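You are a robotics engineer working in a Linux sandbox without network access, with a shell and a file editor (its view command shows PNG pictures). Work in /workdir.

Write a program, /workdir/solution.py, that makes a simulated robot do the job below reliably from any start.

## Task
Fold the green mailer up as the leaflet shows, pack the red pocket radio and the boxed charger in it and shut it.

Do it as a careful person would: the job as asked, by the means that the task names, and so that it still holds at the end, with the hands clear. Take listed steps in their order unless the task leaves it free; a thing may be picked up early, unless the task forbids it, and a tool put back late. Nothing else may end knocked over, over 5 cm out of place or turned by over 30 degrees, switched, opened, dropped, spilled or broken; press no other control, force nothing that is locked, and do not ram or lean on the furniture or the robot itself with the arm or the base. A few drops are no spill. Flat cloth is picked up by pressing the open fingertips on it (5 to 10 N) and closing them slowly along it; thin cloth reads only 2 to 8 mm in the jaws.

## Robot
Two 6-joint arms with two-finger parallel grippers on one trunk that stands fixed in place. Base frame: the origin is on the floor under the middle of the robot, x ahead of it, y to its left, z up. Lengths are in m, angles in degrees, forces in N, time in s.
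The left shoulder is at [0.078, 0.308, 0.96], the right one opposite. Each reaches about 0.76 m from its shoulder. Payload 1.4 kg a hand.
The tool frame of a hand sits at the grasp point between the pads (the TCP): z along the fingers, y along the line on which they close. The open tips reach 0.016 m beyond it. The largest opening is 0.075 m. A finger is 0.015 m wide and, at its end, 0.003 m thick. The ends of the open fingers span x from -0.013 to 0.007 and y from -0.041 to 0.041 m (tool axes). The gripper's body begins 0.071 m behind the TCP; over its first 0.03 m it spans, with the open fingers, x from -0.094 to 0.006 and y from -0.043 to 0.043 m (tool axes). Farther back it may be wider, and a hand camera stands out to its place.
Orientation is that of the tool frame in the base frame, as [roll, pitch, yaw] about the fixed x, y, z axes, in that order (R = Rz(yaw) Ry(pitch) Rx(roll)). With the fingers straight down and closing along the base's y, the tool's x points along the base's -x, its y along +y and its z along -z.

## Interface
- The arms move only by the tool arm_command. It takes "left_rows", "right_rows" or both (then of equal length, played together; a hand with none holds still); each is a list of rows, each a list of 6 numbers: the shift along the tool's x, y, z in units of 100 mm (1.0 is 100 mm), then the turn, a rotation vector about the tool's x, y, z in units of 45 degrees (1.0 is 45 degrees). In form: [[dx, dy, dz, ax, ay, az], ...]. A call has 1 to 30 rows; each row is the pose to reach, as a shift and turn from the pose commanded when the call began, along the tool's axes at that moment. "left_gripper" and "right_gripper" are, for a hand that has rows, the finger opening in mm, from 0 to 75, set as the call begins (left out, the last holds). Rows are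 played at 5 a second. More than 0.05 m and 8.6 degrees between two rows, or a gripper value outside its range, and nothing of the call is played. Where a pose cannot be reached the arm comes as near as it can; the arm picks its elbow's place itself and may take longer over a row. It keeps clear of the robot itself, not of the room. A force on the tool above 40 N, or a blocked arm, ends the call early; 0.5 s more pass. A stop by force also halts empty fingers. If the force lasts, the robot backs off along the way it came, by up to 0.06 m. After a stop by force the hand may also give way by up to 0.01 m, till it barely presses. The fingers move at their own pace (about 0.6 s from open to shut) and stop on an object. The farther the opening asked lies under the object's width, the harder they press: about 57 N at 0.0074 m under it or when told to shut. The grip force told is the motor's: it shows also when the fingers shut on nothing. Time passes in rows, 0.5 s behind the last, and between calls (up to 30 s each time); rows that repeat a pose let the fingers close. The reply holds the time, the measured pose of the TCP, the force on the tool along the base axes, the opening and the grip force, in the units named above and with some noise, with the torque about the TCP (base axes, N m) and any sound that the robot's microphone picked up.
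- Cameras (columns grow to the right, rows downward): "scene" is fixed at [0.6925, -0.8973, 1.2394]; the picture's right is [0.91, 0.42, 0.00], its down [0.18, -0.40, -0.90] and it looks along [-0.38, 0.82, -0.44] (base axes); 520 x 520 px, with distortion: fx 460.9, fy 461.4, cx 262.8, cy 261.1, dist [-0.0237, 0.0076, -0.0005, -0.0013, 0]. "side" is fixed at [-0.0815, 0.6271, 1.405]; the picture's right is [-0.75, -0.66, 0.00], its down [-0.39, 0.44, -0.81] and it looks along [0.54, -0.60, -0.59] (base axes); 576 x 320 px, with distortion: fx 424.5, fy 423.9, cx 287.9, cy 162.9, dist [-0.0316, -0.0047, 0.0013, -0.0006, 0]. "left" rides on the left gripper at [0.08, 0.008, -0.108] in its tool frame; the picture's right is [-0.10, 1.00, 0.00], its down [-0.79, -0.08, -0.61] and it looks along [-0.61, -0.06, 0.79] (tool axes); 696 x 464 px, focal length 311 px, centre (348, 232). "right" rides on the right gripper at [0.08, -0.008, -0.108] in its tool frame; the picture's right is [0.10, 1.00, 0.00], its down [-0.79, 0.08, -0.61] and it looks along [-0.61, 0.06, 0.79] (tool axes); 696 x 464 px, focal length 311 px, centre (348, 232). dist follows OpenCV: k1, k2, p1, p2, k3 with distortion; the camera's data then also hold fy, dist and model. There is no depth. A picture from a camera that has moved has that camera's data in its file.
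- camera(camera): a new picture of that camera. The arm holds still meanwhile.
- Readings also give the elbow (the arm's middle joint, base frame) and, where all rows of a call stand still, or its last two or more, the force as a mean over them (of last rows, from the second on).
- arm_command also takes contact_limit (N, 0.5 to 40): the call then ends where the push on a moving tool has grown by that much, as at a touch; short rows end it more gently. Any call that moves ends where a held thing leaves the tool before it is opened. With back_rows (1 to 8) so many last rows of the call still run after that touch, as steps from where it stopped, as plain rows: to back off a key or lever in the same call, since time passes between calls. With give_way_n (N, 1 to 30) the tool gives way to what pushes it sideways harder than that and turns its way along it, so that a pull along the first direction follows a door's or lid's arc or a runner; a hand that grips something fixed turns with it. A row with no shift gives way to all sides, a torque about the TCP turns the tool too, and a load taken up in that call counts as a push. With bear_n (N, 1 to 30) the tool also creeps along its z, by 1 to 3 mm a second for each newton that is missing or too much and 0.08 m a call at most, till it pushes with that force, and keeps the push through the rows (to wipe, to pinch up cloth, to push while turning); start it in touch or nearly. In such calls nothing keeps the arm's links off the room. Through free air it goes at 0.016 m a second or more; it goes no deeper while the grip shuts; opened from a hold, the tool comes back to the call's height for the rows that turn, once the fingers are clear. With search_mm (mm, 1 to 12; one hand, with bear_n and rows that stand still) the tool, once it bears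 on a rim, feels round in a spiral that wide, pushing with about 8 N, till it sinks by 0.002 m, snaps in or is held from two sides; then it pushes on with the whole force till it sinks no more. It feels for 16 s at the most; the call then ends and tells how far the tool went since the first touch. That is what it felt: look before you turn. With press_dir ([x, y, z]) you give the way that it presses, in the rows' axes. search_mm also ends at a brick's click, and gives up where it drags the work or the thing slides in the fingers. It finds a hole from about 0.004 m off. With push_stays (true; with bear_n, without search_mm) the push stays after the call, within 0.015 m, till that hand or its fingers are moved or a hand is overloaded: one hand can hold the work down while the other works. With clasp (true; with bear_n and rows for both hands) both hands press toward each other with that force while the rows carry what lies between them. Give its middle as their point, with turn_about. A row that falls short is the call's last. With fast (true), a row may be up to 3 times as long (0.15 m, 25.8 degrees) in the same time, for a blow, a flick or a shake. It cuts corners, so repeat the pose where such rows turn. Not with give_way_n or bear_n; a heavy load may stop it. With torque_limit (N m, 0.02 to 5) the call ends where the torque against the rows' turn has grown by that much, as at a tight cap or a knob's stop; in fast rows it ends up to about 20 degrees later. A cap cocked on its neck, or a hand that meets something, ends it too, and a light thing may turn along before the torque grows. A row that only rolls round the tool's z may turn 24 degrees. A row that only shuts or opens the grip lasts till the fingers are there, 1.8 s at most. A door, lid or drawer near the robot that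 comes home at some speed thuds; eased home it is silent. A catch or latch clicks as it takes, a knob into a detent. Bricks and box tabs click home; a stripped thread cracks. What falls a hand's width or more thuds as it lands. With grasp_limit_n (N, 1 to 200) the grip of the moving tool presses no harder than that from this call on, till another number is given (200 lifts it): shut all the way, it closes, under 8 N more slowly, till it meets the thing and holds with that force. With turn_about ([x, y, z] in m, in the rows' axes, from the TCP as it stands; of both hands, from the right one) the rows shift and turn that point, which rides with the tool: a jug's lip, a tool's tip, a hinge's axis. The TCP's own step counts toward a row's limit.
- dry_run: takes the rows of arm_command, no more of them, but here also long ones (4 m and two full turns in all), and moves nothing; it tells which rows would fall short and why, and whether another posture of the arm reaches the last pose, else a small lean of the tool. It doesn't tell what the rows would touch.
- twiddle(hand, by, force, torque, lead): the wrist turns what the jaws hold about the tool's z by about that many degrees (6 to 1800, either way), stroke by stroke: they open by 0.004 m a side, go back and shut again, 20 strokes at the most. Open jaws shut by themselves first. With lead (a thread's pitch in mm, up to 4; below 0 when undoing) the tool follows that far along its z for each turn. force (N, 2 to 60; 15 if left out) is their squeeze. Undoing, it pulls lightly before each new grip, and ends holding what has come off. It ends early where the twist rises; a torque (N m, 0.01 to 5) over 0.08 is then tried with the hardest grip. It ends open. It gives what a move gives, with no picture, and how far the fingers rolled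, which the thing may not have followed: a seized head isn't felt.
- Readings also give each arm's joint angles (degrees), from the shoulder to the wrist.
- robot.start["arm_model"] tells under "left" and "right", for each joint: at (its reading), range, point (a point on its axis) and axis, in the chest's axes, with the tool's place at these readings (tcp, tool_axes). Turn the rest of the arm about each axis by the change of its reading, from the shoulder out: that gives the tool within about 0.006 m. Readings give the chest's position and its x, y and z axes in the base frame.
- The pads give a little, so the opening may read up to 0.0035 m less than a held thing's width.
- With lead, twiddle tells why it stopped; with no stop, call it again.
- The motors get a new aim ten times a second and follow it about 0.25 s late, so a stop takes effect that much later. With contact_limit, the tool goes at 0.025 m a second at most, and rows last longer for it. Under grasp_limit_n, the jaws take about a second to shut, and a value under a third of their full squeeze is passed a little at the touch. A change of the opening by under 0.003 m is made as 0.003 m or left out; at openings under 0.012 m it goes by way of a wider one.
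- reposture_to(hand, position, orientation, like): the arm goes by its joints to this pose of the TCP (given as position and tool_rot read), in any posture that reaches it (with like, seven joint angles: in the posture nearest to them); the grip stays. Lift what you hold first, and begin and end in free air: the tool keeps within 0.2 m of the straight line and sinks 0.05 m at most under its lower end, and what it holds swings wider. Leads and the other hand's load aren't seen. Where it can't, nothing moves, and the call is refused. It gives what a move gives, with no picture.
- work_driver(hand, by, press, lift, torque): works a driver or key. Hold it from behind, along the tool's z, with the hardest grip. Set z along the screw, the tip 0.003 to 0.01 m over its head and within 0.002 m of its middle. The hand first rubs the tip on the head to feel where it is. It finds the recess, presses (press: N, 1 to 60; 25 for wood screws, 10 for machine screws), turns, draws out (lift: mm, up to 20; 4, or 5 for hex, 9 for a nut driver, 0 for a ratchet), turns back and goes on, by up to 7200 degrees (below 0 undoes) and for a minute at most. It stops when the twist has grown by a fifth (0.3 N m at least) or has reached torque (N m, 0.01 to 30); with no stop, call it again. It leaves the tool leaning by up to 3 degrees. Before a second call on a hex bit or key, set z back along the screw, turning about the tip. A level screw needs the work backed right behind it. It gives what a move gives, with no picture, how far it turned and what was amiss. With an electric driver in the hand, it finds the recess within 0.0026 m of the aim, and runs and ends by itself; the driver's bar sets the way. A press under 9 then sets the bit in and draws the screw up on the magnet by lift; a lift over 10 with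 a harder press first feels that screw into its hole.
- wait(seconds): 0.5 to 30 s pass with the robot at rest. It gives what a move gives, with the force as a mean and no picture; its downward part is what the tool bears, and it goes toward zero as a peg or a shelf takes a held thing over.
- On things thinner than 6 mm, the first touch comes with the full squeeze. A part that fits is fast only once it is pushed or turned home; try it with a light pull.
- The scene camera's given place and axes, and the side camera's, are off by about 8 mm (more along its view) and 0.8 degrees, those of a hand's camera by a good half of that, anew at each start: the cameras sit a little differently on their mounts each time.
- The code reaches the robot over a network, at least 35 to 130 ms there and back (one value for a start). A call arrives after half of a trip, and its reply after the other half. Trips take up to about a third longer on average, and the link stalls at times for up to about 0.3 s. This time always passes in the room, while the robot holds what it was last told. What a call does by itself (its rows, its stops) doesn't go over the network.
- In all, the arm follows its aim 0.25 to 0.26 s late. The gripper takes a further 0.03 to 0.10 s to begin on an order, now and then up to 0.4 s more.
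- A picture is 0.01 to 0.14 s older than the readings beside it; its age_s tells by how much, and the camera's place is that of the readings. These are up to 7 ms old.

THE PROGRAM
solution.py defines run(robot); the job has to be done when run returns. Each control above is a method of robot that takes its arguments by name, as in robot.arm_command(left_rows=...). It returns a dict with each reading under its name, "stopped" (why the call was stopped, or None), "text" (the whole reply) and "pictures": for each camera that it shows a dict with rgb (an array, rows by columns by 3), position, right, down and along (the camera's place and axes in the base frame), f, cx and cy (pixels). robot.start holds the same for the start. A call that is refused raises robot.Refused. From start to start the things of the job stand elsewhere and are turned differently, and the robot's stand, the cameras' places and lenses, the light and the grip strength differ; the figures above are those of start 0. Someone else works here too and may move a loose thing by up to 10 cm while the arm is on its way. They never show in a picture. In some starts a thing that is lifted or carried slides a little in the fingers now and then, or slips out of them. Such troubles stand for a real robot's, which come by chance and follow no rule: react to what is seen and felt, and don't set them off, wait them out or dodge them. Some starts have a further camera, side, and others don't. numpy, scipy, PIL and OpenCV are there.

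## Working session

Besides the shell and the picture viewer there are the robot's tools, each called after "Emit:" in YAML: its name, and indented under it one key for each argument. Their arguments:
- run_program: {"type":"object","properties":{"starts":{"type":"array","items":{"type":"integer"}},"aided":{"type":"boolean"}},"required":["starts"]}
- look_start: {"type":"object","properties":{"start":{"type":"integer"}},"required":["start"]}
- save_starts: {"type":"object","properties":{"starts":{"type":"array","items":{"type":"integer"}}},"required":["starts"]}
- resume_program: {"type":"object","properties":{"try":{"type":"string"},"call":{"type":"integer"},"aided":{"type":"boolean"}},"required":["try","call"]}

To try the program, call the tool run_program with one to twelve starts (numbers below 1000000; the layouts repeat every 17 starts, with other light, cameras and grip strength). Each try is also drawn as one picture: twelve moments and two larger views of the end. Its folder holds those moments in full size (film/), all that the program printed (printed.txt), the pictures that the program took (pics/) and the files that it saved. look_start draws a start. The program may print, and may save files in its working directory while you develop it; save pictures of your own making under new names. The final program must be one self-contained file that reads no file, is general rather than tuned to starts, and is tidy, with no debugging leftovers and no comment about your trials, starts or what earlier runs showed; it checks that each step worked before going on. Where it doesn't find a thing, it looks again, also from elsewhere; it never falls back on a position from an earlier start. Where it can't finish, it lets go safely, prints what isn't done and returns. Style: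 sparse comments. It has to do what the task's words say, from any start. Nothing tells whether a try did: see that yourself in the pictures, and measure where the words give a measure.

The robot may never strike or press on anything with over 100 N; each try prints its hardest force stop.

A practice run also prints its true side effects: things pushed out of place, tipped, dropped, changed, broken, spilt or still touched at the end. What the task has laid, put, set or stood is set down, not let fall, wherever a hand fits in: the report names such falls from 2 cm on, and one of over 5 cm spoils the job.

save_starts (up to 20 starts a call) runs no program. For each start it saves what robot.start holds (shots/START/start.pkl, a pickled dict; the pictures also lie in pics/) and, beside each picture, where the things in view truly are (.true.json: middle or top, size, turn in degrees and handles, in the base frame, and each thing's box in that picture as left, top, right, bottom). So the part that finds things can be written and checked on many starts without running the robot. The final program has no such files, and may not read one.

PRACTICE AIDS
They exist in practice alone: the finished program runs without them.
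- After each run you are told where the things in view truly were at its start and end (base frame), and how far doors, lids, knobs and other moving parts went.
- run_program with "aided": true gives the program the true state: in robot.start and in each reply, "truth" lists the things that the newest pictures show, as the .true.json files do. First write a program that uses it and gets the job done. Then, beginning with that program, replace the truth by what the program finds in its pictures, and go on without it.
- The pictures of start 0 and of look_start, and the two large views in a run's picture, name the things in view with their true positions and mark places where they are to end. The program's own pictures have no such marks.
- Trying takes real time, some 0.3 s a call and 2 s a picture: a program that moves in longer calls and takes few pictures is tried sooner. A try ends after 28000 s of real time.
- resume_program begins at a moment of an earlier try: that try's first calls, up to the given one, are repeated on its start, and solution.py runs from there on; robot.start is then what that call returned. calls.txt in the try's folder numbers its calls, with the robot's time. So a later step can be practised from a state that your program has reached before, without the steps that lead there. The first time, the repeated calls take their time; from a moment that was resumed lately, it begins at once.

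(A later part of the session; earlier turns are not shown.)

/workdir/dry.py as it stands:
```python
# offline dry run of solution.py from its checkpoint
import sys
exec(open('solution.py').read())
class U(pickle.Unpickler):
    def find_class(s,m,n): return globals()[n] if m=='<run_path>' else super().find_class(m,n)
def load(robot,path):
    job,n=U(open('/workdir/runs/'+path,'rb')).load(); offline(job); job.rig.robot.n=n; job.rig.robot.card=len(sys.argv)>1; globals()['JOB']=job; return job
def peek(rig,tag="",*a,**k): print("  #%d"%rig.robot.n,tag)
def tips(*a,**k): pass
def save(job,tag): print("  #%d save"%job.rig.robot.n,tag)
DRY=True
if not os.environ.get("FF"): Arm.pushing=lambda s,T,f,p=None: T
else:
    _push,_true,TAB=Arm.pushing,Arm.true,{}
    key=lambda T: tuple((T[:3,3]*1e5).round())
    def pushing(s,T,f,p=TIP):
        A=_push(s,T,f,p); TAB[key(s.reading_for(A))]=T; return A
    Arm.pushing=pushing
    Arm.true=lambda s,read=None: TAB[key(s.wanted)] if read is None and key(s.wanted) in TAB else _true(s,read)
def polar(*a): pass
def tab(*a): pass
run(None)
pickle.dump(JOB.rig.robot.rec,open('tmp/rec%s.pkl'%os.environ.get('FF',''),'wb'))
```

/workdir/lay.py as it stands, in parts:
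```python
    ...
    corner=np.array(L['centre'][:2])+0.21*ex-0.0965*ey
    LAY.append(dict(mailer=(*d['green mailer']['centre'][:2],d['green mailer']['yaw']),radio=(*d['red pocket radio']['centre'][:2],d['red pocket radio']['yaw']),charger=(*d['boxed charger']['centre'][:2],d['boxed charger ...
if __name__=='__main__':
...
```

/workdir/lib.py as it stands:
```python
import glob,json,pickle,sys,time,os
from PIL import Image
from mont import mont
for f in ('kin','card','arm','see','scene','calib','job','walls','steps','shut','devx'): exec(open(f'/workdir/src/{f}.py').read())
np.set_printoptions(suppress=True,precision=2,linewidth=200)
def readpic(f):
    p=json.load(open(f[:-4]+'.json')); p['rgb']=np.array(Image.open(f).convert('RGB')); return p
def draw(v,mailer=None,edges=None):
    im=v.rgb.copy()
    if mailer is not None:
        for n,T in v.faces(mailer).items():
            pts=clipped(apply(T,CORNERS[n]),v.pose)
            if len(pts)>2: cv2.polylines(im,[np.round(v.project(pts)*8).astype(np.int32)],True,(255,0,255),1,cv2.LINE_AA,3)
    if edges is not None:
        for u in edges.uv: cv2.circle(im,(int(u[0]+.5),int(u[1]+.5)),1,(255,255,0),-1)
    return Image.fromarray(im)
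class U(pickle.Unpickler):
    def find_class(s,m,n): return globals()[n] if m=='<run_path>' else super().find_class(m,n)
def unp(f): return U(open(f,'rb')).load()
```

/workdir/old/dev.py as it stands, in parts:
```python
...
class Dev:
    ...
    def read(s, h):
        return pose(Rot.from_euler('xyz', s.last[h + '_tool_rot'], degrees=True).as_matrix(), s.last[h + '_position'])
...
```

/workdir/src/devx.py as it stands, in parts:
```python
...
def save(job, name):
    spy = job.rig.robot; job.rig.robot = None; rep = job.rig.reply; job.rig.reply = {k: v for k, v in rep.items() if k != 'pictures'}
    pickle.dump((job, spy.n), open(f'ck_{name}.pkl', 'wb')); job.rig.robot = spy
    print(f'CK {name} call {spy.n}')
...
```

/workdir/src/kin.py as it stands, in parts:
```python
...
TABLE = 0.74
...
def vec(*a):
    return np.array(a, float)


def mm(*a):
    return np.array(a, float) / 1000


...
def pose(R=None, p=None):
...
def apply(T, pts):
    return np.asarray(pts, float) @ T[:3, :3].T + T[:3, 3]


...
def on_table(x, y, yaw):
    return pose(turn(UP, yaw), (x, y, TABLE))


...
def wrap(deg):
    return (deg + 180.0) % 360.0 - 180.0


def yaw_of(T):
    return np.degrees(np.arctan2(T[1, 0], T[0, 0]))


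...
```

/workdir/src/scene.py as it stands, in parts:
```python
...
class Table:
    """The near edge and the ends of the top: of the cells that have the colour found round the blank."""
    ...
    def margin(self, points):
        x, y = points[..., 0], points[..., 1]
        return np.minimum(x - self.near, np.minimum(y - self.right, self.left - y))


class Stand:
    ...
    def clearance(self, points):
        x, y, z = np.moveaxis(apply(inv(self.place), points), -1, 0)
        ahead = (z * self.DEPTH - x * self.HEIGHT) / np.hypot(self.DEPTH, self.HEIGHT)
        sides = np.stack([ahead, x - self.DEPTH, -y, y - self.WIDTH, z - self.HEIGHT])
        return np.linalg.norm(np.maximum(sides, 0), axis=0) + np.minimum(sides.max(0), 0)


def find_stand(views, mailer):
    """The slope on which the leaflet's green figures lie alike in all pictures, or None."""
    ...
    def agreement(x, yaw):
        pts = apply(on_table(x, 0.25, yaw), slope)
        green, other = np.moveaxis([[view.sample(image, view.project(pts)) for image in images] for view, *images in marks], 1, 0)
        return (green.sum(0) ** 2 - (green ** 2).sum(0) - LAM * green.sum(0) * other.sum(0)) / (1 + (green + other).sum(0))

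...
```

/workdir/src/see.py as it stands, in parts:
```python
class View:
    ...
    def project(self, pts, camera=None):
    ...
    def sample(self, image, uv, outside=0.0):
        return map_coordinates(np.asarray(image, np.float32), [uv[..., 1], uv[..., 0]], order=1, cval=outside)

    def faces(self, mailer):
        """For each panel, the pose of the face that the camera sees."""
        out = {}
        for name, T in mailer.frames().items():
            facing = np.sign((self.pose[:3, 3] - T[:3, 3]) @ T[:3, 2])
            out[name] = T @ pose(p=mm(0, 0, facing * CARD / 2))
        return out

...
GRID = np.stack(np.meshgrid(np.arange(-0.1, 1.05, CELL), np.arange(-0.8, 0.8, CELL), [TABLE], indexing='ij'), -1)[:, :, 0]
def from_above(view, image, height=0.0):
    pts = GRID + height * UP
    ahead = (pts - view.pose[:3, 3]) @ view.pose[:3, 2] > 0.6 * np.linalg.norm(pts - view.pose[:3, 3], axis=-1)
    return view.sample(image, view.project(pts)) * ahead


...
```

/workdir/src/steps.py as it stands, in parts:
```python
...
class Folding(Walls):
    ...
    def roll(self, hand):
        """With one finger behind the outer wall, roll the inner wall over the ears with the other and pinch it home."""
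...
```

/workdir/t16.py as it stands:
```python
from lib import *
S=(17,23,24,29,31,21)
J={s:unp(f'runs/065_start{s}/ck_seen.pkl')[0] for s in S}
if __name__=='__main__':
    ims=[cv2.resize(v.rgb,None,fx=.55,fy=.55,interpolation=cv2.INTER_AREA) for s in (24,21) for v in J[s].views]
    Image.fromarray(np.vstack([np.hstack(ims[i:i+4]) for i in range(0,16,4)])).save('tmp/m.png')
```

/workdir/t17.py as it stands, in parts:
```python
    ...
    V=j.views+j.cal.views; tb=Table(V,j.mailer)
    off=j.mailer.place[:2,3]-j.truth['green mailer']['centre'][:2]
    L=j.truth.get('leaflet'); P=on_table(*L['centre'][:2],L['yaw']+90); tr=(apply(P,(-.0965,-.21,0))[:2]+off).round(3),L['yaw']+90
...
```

```bash
cd /workdir; sed -i 's/LAM \* green/0.75 * green/' src/scene.py; cat >> src/scene.py <<'E'


class Item:
    """A small box on the table: its size in mm, the colour that marks it and its place, with x along its length."""

    def __init__(self, name, size, mark):
        self.name, self.size, self.mark, self.place = name, vec(*size), mark, None

    def corners(self, place=None):
        return apply(self.place if place is None else place, mm((1, 1, 0), (-1, 1, 0), (-1, -1, 0), (1, -1, 0)) * self.size / 2)

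    def marked(self, view):
        r, g, b = cv2.split(cv2.GaussianBlur(view.rgb.astype(np.float32), (0, 0), 0.8) / np.median(view.rgb[view.plain], 0).astype(np.float32))
        return (r > 1.9 * np.maximum(g, b) + 0.08) if self.mark == 'red' else (b > 1.35 * r + 0.08) & (b > 1.15 * g)

    def hints(self, views, free):
        """Places where its colour shows, the likeliest first."""
        votes = sum(cv2.blur(from_above(view, self.marked(view), 0.012), (11, 11)) ** 0.5 for view in views if view.plain.any()) * free
        votes, found = cv2.GaussianBlur(np.nan_to_num(votes), (0, 0), 3), []
        while len(found) < 3 and votes.max() > 0.1:
            found.append(GRID[np.unravel_index(votes.argmax(), votes.shape)])
            votes[np.linalg.norm(GRID - found[-1], axis=-1) < 0.08] = 0
        return found

    def fit(self, views, near, span=0.06):
        """The place near a point where the outline of its top fits best, and the share of it that shows."""
        step, half = 0.0015, int((span + 0.07) / 0.0015)
        line = np.arange(-half, half + 1) * step
        pts = np.stack(np.meshgrid(line, line, [0]), -1)[:, :, 0] + (near[0], near[1], TABLE + self.size[2] / 1000)
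        patches = []
        for view in views:
            uv = view.project(pts)
            patch = np.log(np.stack([view.sample(view.rgb[..., k], uv, np.nan) for k in range(3)], -1) + 25)
            patches.append(patch.astype(np.float32))
        a, b = np.round(self.size[:2] / 2000 / step).astype(int)
        reach = np.hypot(*np.meshgrid(line, line)) < span

        def best(yaw):
            turned = cv2.getRotationMatrix2D((half, half), yaw, 1)
            ends = sides = 0
            for patch in patches:
                patch = cv2.warpAffine(patch, turned, patch.shape[:2], borderValue=(np.nan,) * 3)
                across = [np.nan_to_num(np.abs(np.gradient(cv2.blur(patch, size), axis=axis)).max(-1)) for axis, size in ((1, (1, 3)), (0, (3, 1)))]
                strong = [np.minimum(g / 0.06, 1) * (g > 1.5 * h) for g, h in (across, across[::-1])]
                ends, sides = ends + cv2.blur(strong[0], (1, 2 * b - 3)), sides + cv2.blur(strong[1], (2 * a - 3, 1))
            edges = [np.roll(image, d, axis) for image, n, axis in ((ends, a, 1), (sides, b, 0)) for d in (n, -n)]
            score = (np.sqrt(np.maximum(edges, 0) / len(patches)).mean(0) ** 2) * reach
            i, j = np.unravel_index(score.argmax(), score.shape)
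            return score[i, j], yaw, line[j], line[i]

        rough = max(best(yaw) for yaw in range(0, 180, 6))
        share, yaw, x, y = max(best(rough[1] + d) for d in (-4, -2, 0, 2, 4))
        return on_table(near[0], near[1], yaw) @ pose(p=(x, y, 0)), share

    def facing(self, views, point, count):
        """The views that show a point best."""
        def worth(view):
            u, v = view.project(point)
            way = view.pose[:3, 3] - point
            shown = min(u, v, view.rgb.shape[1] - u, view.rgb.shape[0] - v) > 25 and way @ view.pose[:3, 2] < 0
            return shown and np.mean(view.rgb[int(v) - 20:int(v) + 20, int(u) - 20:int(u) + 20, 1] > 45) ** 6 * way[2] / (way @ way)

        return [view for view in sorted(views, key=worth, reverse=True)[:count] if worth(view) > 0.3]

    def find(self, views, free):
        for hint in self.hints(views, free):
            good = self.facing(views, hint, 3)
            if good:
                place, share = self.fit(good, hint)
                print('   ', self.name, hint, len(good), round(share, 2))
                if share > 0.4:
                    self.place = place
                    return True
        return False
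E
cat > t18.py <<'E'
from t16 import *
for s,j in J.items():
    V=j.views+j.cal.views; tb=Table(V,j.mailer); st=find_stand(V,j.mailer)
    free=(tb.margin(GRID)>-0.02)&(GRID[...,0]<tb.near+0.55)&(st.clearance(GRID)>0)
    off=j.mailer.place[:2,3]-j.truth['green mailer']['centre'][:2]
    for it,n in ((Item('radio',(98,56,18),'red'),'red pocket radio'),(Item('charger',(75,48,17),'blue'),'boxed charger')):
        t0=time.time(); ok=it.find(V,free); t=j.truth[n]
        print(s,it.name,ok and (1000*(it.place[:2,3]-off-t['centre'][:2]),round((yaw_of(it.place)-t['yaw']+90)%180-90)),round(time.time()-t0,1))
E
python3 t18.py
```

```text
    radio [ 0.54 -0.29  0.74] 3 0.25
    radio [ 0.59 -0.23  0.74] 3 0.22
    radio [ 0.5  -0.36  0.74] 3 0.19
17 radio False 3.4
    charger [0.39 0.16 0.74] 3 0.19
    charger [0.4  0.53 0.74] 1 0.32
    charger [0.82 0.01 0.74] 3 0.3
17 charger False 3.1
    radio [ 0.67 -0.28  0.74] 3 0.41
23 radio (array([-3.36,  4.41]), 6) 1.5
    charger [0.52 0.25 0.74] 3 0.25
    charger [0.62 0.58 0.74] 3 0.23
    charger [ 0.86 -0.01  0.74] 3 0.27
23 charger False 3.9
    radio [ 0.24 -0.33  0.74] 2 0.19
    radio [ 0.32 -0.32  0.74] 3 0.38
24 radio False 2.0
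    charger [ 0.67 -0.02  0.74] 3 0.4
24 charger (array([ 409.19, -255.31]), 75) 1.3
    radio [ 0.38 -0.43  0.74] 3 0.2
    radio [ 0.41 -0.5   0.74] 3 0.22
    radio [ 0.44 -0.37  0.74] 3 0.17
29 radio False 3.4
    charger [0.51 0.13 0.74] 3 0.29
    charger [ 0.81 -0.05  0.74] 3 0.25
    charger [ 0.81 -0.13  0.74] 3 0.51
29 charger (array([ 348.2 , -203.92]), 28) 3.6
    radio [ 0.35 -0.22  0.74] 3 0.23
    radio [ 0.29 -0.28  0.74] 3 0.19
31 radio False 3.0
    charger [0.72 0.08 0.74] 3 0.3
    charger [0.37 0.67 0.74] 3 0.18
    charger [0.56 0.67 0.74] 1 0.39
31 charger False 3.1
    radio [ 0.53 -0.23  0.74] 3 0.26
    radio [ 0.5  -0.3   0.74] 3 0.23
    radio [ 0.61 -0.22  0.74] 3 0.21
21 radio False 4.2
    charger [0.5  0.37 0.74] 3 0.28
    charger [0.81 0.   0.74] 2 0.56
21 charger (array([ 315.32, -379.5 ]), -39) 2.0
```

```bash
cd /workdir; cat > t19.py <<'E'
from t16 import *
rows=[]
for s,j in J.items():
    V=j.views+j.cal.views; off=j.mailer.place[:2,3]-j.truth['green mailer']['centre'][:2]; row=[]
    for it,n in ((Item('radio',(98,56,18),'red'),'red pocket radio'),(Item('charger',(75,48,17),'blue'),'boxed charger')):
        t=j.truth[n]; P=on_table(*(t['centre'][:2]+off),t['yaw'])
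        g=np.stack(np.meshgrid(np.arange(-80,80),np.arange(-60,60),[it.size[2]]),-1)[:,:,0]/1000
        good=it.facing(V,P[:3,3],5)
        for v in good: row.append(np.stack([v.sample(v.rgb[...,k],v.project(apply(P,g))) for k in range(3)],-1))
        row+=[row[-1]*0]*(5-len(good))
    rows.append(np.hstack(row))
Image.fromarray(np.vstack(rows).astype(np.uint8)).save('tmp/m.png')
E
python3 t19.py
```

```text
(no output)
```

View /workdir/tmp/m.png

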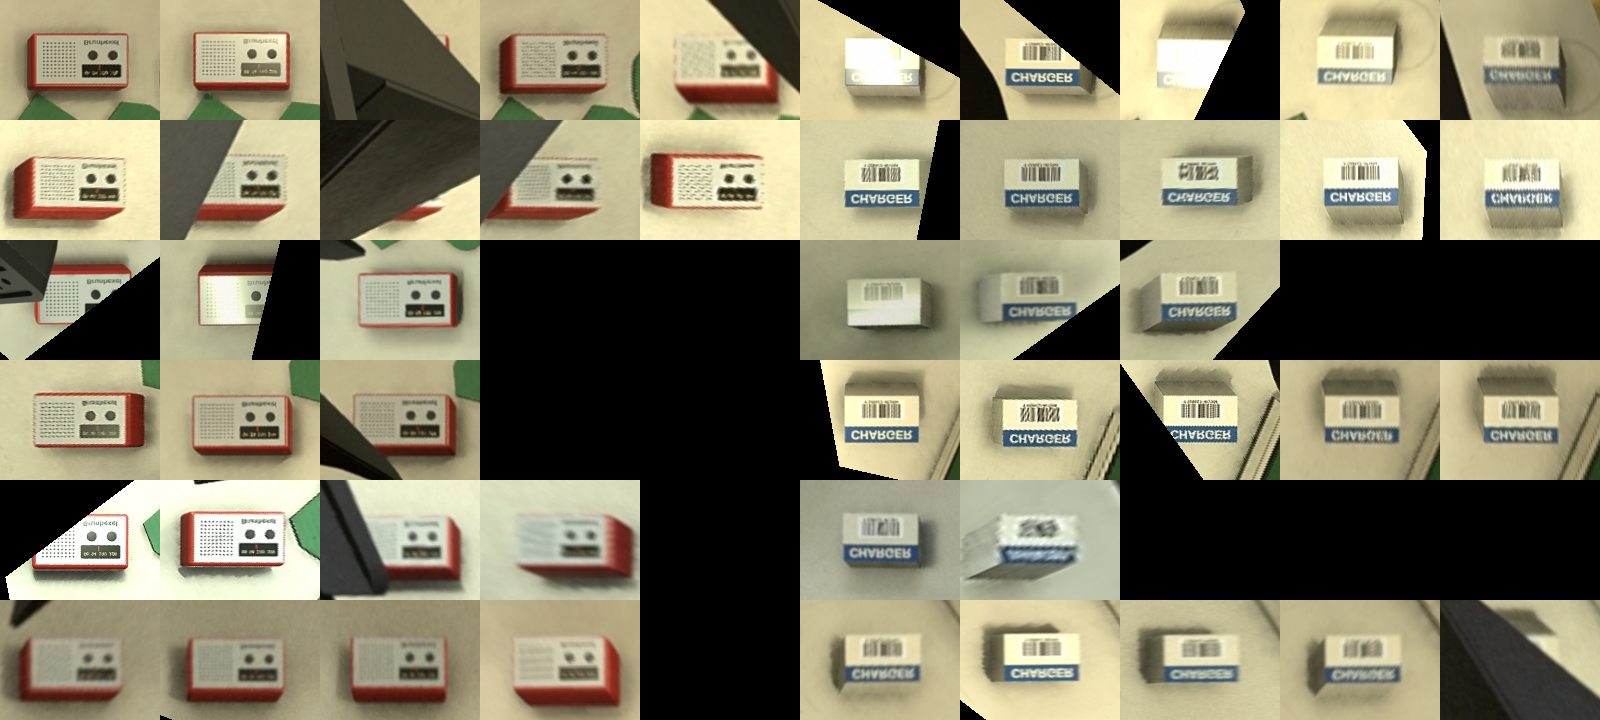

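```bash
cd /workdir; python3 - <<'E'
s=open('src/scene.py').read()
i=s.index('class Item')
s=s[:i]+'''class Item:
    """A small box on the table: its size in mm, a rough drawing of its top, and its place with x along its length."""

    def __init__(self, name, size, drawing):
        self.name, self.size, self.place = name, vec(*size), None
        self.top = np.zeros((size[1], size[0], 3), np.float32)
        for x0, y0, x1, y1, colour in drawing:
            self.top[y0:y1, x0:x1] = colour

    def corners(self, place=None):
        return apply(self.place if place is None else place, vec((1, 1, 0), (-1, 1, 0), (-1, -1, 0), (1, -1, 0)) * self.size / 2000)

    def match(self, views, near, span, step, yaws):
        """The best likeness to the drawing within a span of a point, in the mean of two views, and its place."""
        top = shades(cv2.resize(self.top, tuple(2 * np.round(self.size[:2] / step / 2000 - 0.5).astype(int) + 1), interpolation=cv2.INTER_AREA))
        top -= top.mean((0, 1))
        half, size = int((span + 0.06) / step), top.shape[1::-1]
        line = np.arange(-half, half + 1) * step
        pts = np.stack(np.meshgrid(line, line, [0]), -1)[:, :, 0] + (near[0], near[1], TABLE + self.size[2] / 1000)
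        patches = [shades(view.flattened(pts, step)) for view in views]
        inside, best = np.hypot(*np.meshgrid(line, line)) < span, (-1.0, 0, 0, 0)
        for yaw in yaws:
            scores = []
            for patch in patches:
                patch = cv2.warpAffine(patch, cv2.getRotationMatrix2D((half, half), yaw, 1), patch.shape[:2])
                spread = (cv2.blur(patch * patch, size) - cv2.blur(patch, size) ** 2).sum(-1) + 0.004
                product = sum(cv2.filter2D(patch[..., k], -1, top[..., k]) for k in range(3))
                scores.append(product / np.sqrt(spread * np.sum(top * top) * size[0] * size[1]))
            score = np.sort(scores, 0)[-2:].mean(0) * inside
            i, j = np.unravel_index(score.argmax(), score.shape)
            best = max(best, (score[i, j], yaw, line[j], line[i]))
        return best[0], on_table(near[0], near[1], best[1]) @ pose(p=(*best[2:], 0))

    def find(self, views, near, span):
        """Update the place from these views; tells whether it is seen in them."""
        rough, place = self.match(views, near, span, 0.003 if span < 0.3 else 0.0045, range(0, 360, 12))
        likeness, place = self.match(views, place[:3, 3], 0.009, 0.001, yaw_of(place) + np.arange(-10, 11, 2))
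        self.scores = rough, likeness
        if likeness > 0.5:
            self.place = place
        return likeness > 0.5


def shades(rgb):
    """Brightness and two hues, free of the light's strength and cast but for a constant."""
    r, g, b = cv2.split(np.log(rgb + 25))
    return cv2.merge([(r + g + b) / 3, r - g, b - g])


def job_items():
    red, blue, light, dark = (170, 30, 25), (50, 95, 160), (205, 205, 205), (60, 60, 60)
    return [Item('radio', (98, 56, 18), [(0, 0, 98, 56, red), (3, 3, 95, 53, light), (9, 8, 44, 48, (180, 180, 180)),
                                         (51, 35, 89, 50, dark), (58, 18, 67, 27, dark), (76, 18, 85, 27, dark)]),
            Item('charger', (75, 48, 17), [(0, 0, 75, 48, light), (0, 32, 75, 48, blue), (6, 35, 69, 44, (125, 150, 185)),
                                           (16, 9, 58, 24, (125, 125, 125))])]
'''
open('src/scene.py','w').write(s)
s=open('src/see.py').read()
s=s.replace('''    def faces(self, mailer):''','''    def flattened(self, pts, step):
        """The colours at a grid of points that lie a step apart."""
        distance = np.linalg.norm(pts[len(pts) // 2, len(pts) // 2] - self.pose[:3, 3])
        rgb = cv2.GaussianBlur(self.rgb.astype(np.float32), (0, 0), 0.4 * step * self.focal[0] / distance)
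        return cv2.remap(rgb, self.project(pts).astype(np.float32), None, cv2.INTER_LINEAR)

    def faces(self, mailer):''')
open('src/see.py','w').write(s)
E
cat > t18.py <<'E'
from t16 import *
cv2.setNumThreads(1)
for s,j in J.items():
    V=j.views+j.cal.views; tb=Table(V,j.mailer)
    off=j.mailer.place[:2,3]-j.truth['green mailer']['centre'][:2]
    for it,n in zip(job_items(),('red pocket radio','boxed charger')):
        t0=time.time(); ok=it.find(V,(tb.near+0.25,(tb.left+tb.right)/2),0.65); t=j.truth[n]; t1=time.time()
        err=lambda: ((1000*(it.place[:2,3]-off-t['centre'][:2])).round().tolist(),round(wrap(yaw_of(it.place)-t['yaw'])))
        print(s,it.name,np.round(it.scores,2),ok and err(),round(t1-t0,1))
        o=[]
        for v in V:
            if v.camera!=('right' if it.name=='radio' else 'left'): continue
            it.place=None; ok=it.find([v],np.array(t['centre'][:2])+0.03,0.14); e=ok and err()
            o.append(f'{it.scores[1]:.2f}'+('' if not ok else '+' if np.hypot(*e[0])<7 and abs(e[1])<6 else f'!{np.hypot(*e[0]):.0f}/{e[1]}'))
        print('     ',*o)
E
python3 t18.py
```

```text
17 radio [0.68 0.64] ([2.0, -1.0], -1) 14.5
      0.46 0.58+ 0.28 0.61+ 0.28 0.37 0.33 0.69+ 0.62+
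17 charger [0.72 0.66] ([531.0, -725.0], 112) 12.8
      0.64!33/-180 0.53!149/-114 0.55!174/-120 0.53!90/-126 0.54!59/-152 0.54!108/-168 0.53!107/-160 0.76!33/-180 0.53!45/146
23 radio [0.56 0.56] ([-2.0, 2.0], 0) 14.7
      0.54+ 0.34 0.55+ 0.56+ 0.56+ 0.29 0.34 0.28 0.33
23 charger [0.76 0.79] ([-2.0, -1.0], -1) 13.7
      0.52!58/3 0.76+ 0.79+ 0.81+ 0.15 0.52!107/163 0.52!98/-125 0.52!110/-175 0.33
24 radio [0.57 0.59] ([-4.0, 0.0], -1) 15.6
      0.61+ 0.29 0.15 0.28 0.32 0.33 0.35 0.34 0.41 0.34
24 charger [0.72 0.77] ([5.0, -0.0], -1) 14.6
      0.51!131/63 0.52!61/-17 0.48 0.52!130/-31 0.80+ 0.48 0.52!84/-91 0.53!109/-75 0.51!160/175
29 radio [0.58 0.59] ([2.0, -0.0], 0) 12.1
      0.47 0.58+ 0.30 0.29 0.28 0.31 0.29 0.61+ 0.28
29 charger [0.73 0.7 ] ([352.0, -636.0], -20) 14.2
      0.50 0.75!10/0 0.72+ 0.74!34/-180 0.23 0.65+ 0.16 0.55!103/24 0.51!30/-174
31 radio [0.56 0.51] ([0.0, -3.0], -1) 13.1
      0.57+ 0.41 0.27 0.29 0.35 0.39 0.34 0.34 0.39
31 charger [0.73 0.65] ([431.0, -804.0], -172) 13.4
      0.78+ 0.50 0.22 0.44 0.00 0.00 0.50 0.00 0.00
21 radio [0.65 0.64] ([-2.0, -2.0], 0) 14.8
      0.36 0.61+ 0.66+ 0.64+ 0.54+ 0.13 0.35 0.01 0.30
21 charger [0.73 0.68] ([356.0, -781.0], -87) 13.7
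      0.76+ 0.78+ 0.61+ 0.77!29/179 0.52!106/17 0.32 0.57!44/-91 0.52!45/-145 0.53!44/179
```

```bash
cd /workdir; ls; wc -l src/*.py; cat build.sh chk.sh
```

```text
__pycache__
build.sh
chk.sh
dry.py
lay.py
lib.py
mont.py
old
opt.py
pics
reh.py
runs
shots
solution.py
src
start0
t1.py
t10.py
t11.py
t12.py
t13.py
t14.py
t15.py
t16.py
t17.py
t18.py
t19.py
t2.py
t3.py
t4.py
t5.py
t6.py
t7.py
t8.py
t9.py
tmp
  165 src/arm.py
  113 src/calib.py
   80 src/card.py
  163 src/devx.py
  143 src/job.py
  142 src/kin.py
  138 src/scene.py
  197 src/see.py
  110 src/shut.py
  150 src/steps.py
   71 src/walls.py
   20 src/x1.py
   23 src/x10.py
    7 src/x11.py
    5 src/x12.py
   15 src/x13.py
   31 src/x2.py
   58 src/x3.py
   29 src/x4.py
   15 src/x5.py
   13 src/x6.py
   11 src/x7.py
   10 src/x8.py
   18 src/x9.py
 1727 total
#!/bin/bash
cd /workdir; cat "$@" > solution.py; python3 -m py_compile solution.py
#!/bin/bash
# chk.sh xN : build and dry-run with and without force feed-forward
cd /workdir; ./build.sh src/{kin,card,arm,see,scene,calib,job,walls,steps,shut,devx,$1}.py
FF=1 python3 dry.py 2>&1 | grep -E '\{|Error|Trouble|LONG|File' | cut -c1-170 > tmp/a.txt &
python3 dry.py card 2>&1 | grep -E '\{|Error|LONG' | cut -c1-170 > tmp/b.txt; wait
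cat tmp/a.txt; echo --; cat tmp/b.txt
```

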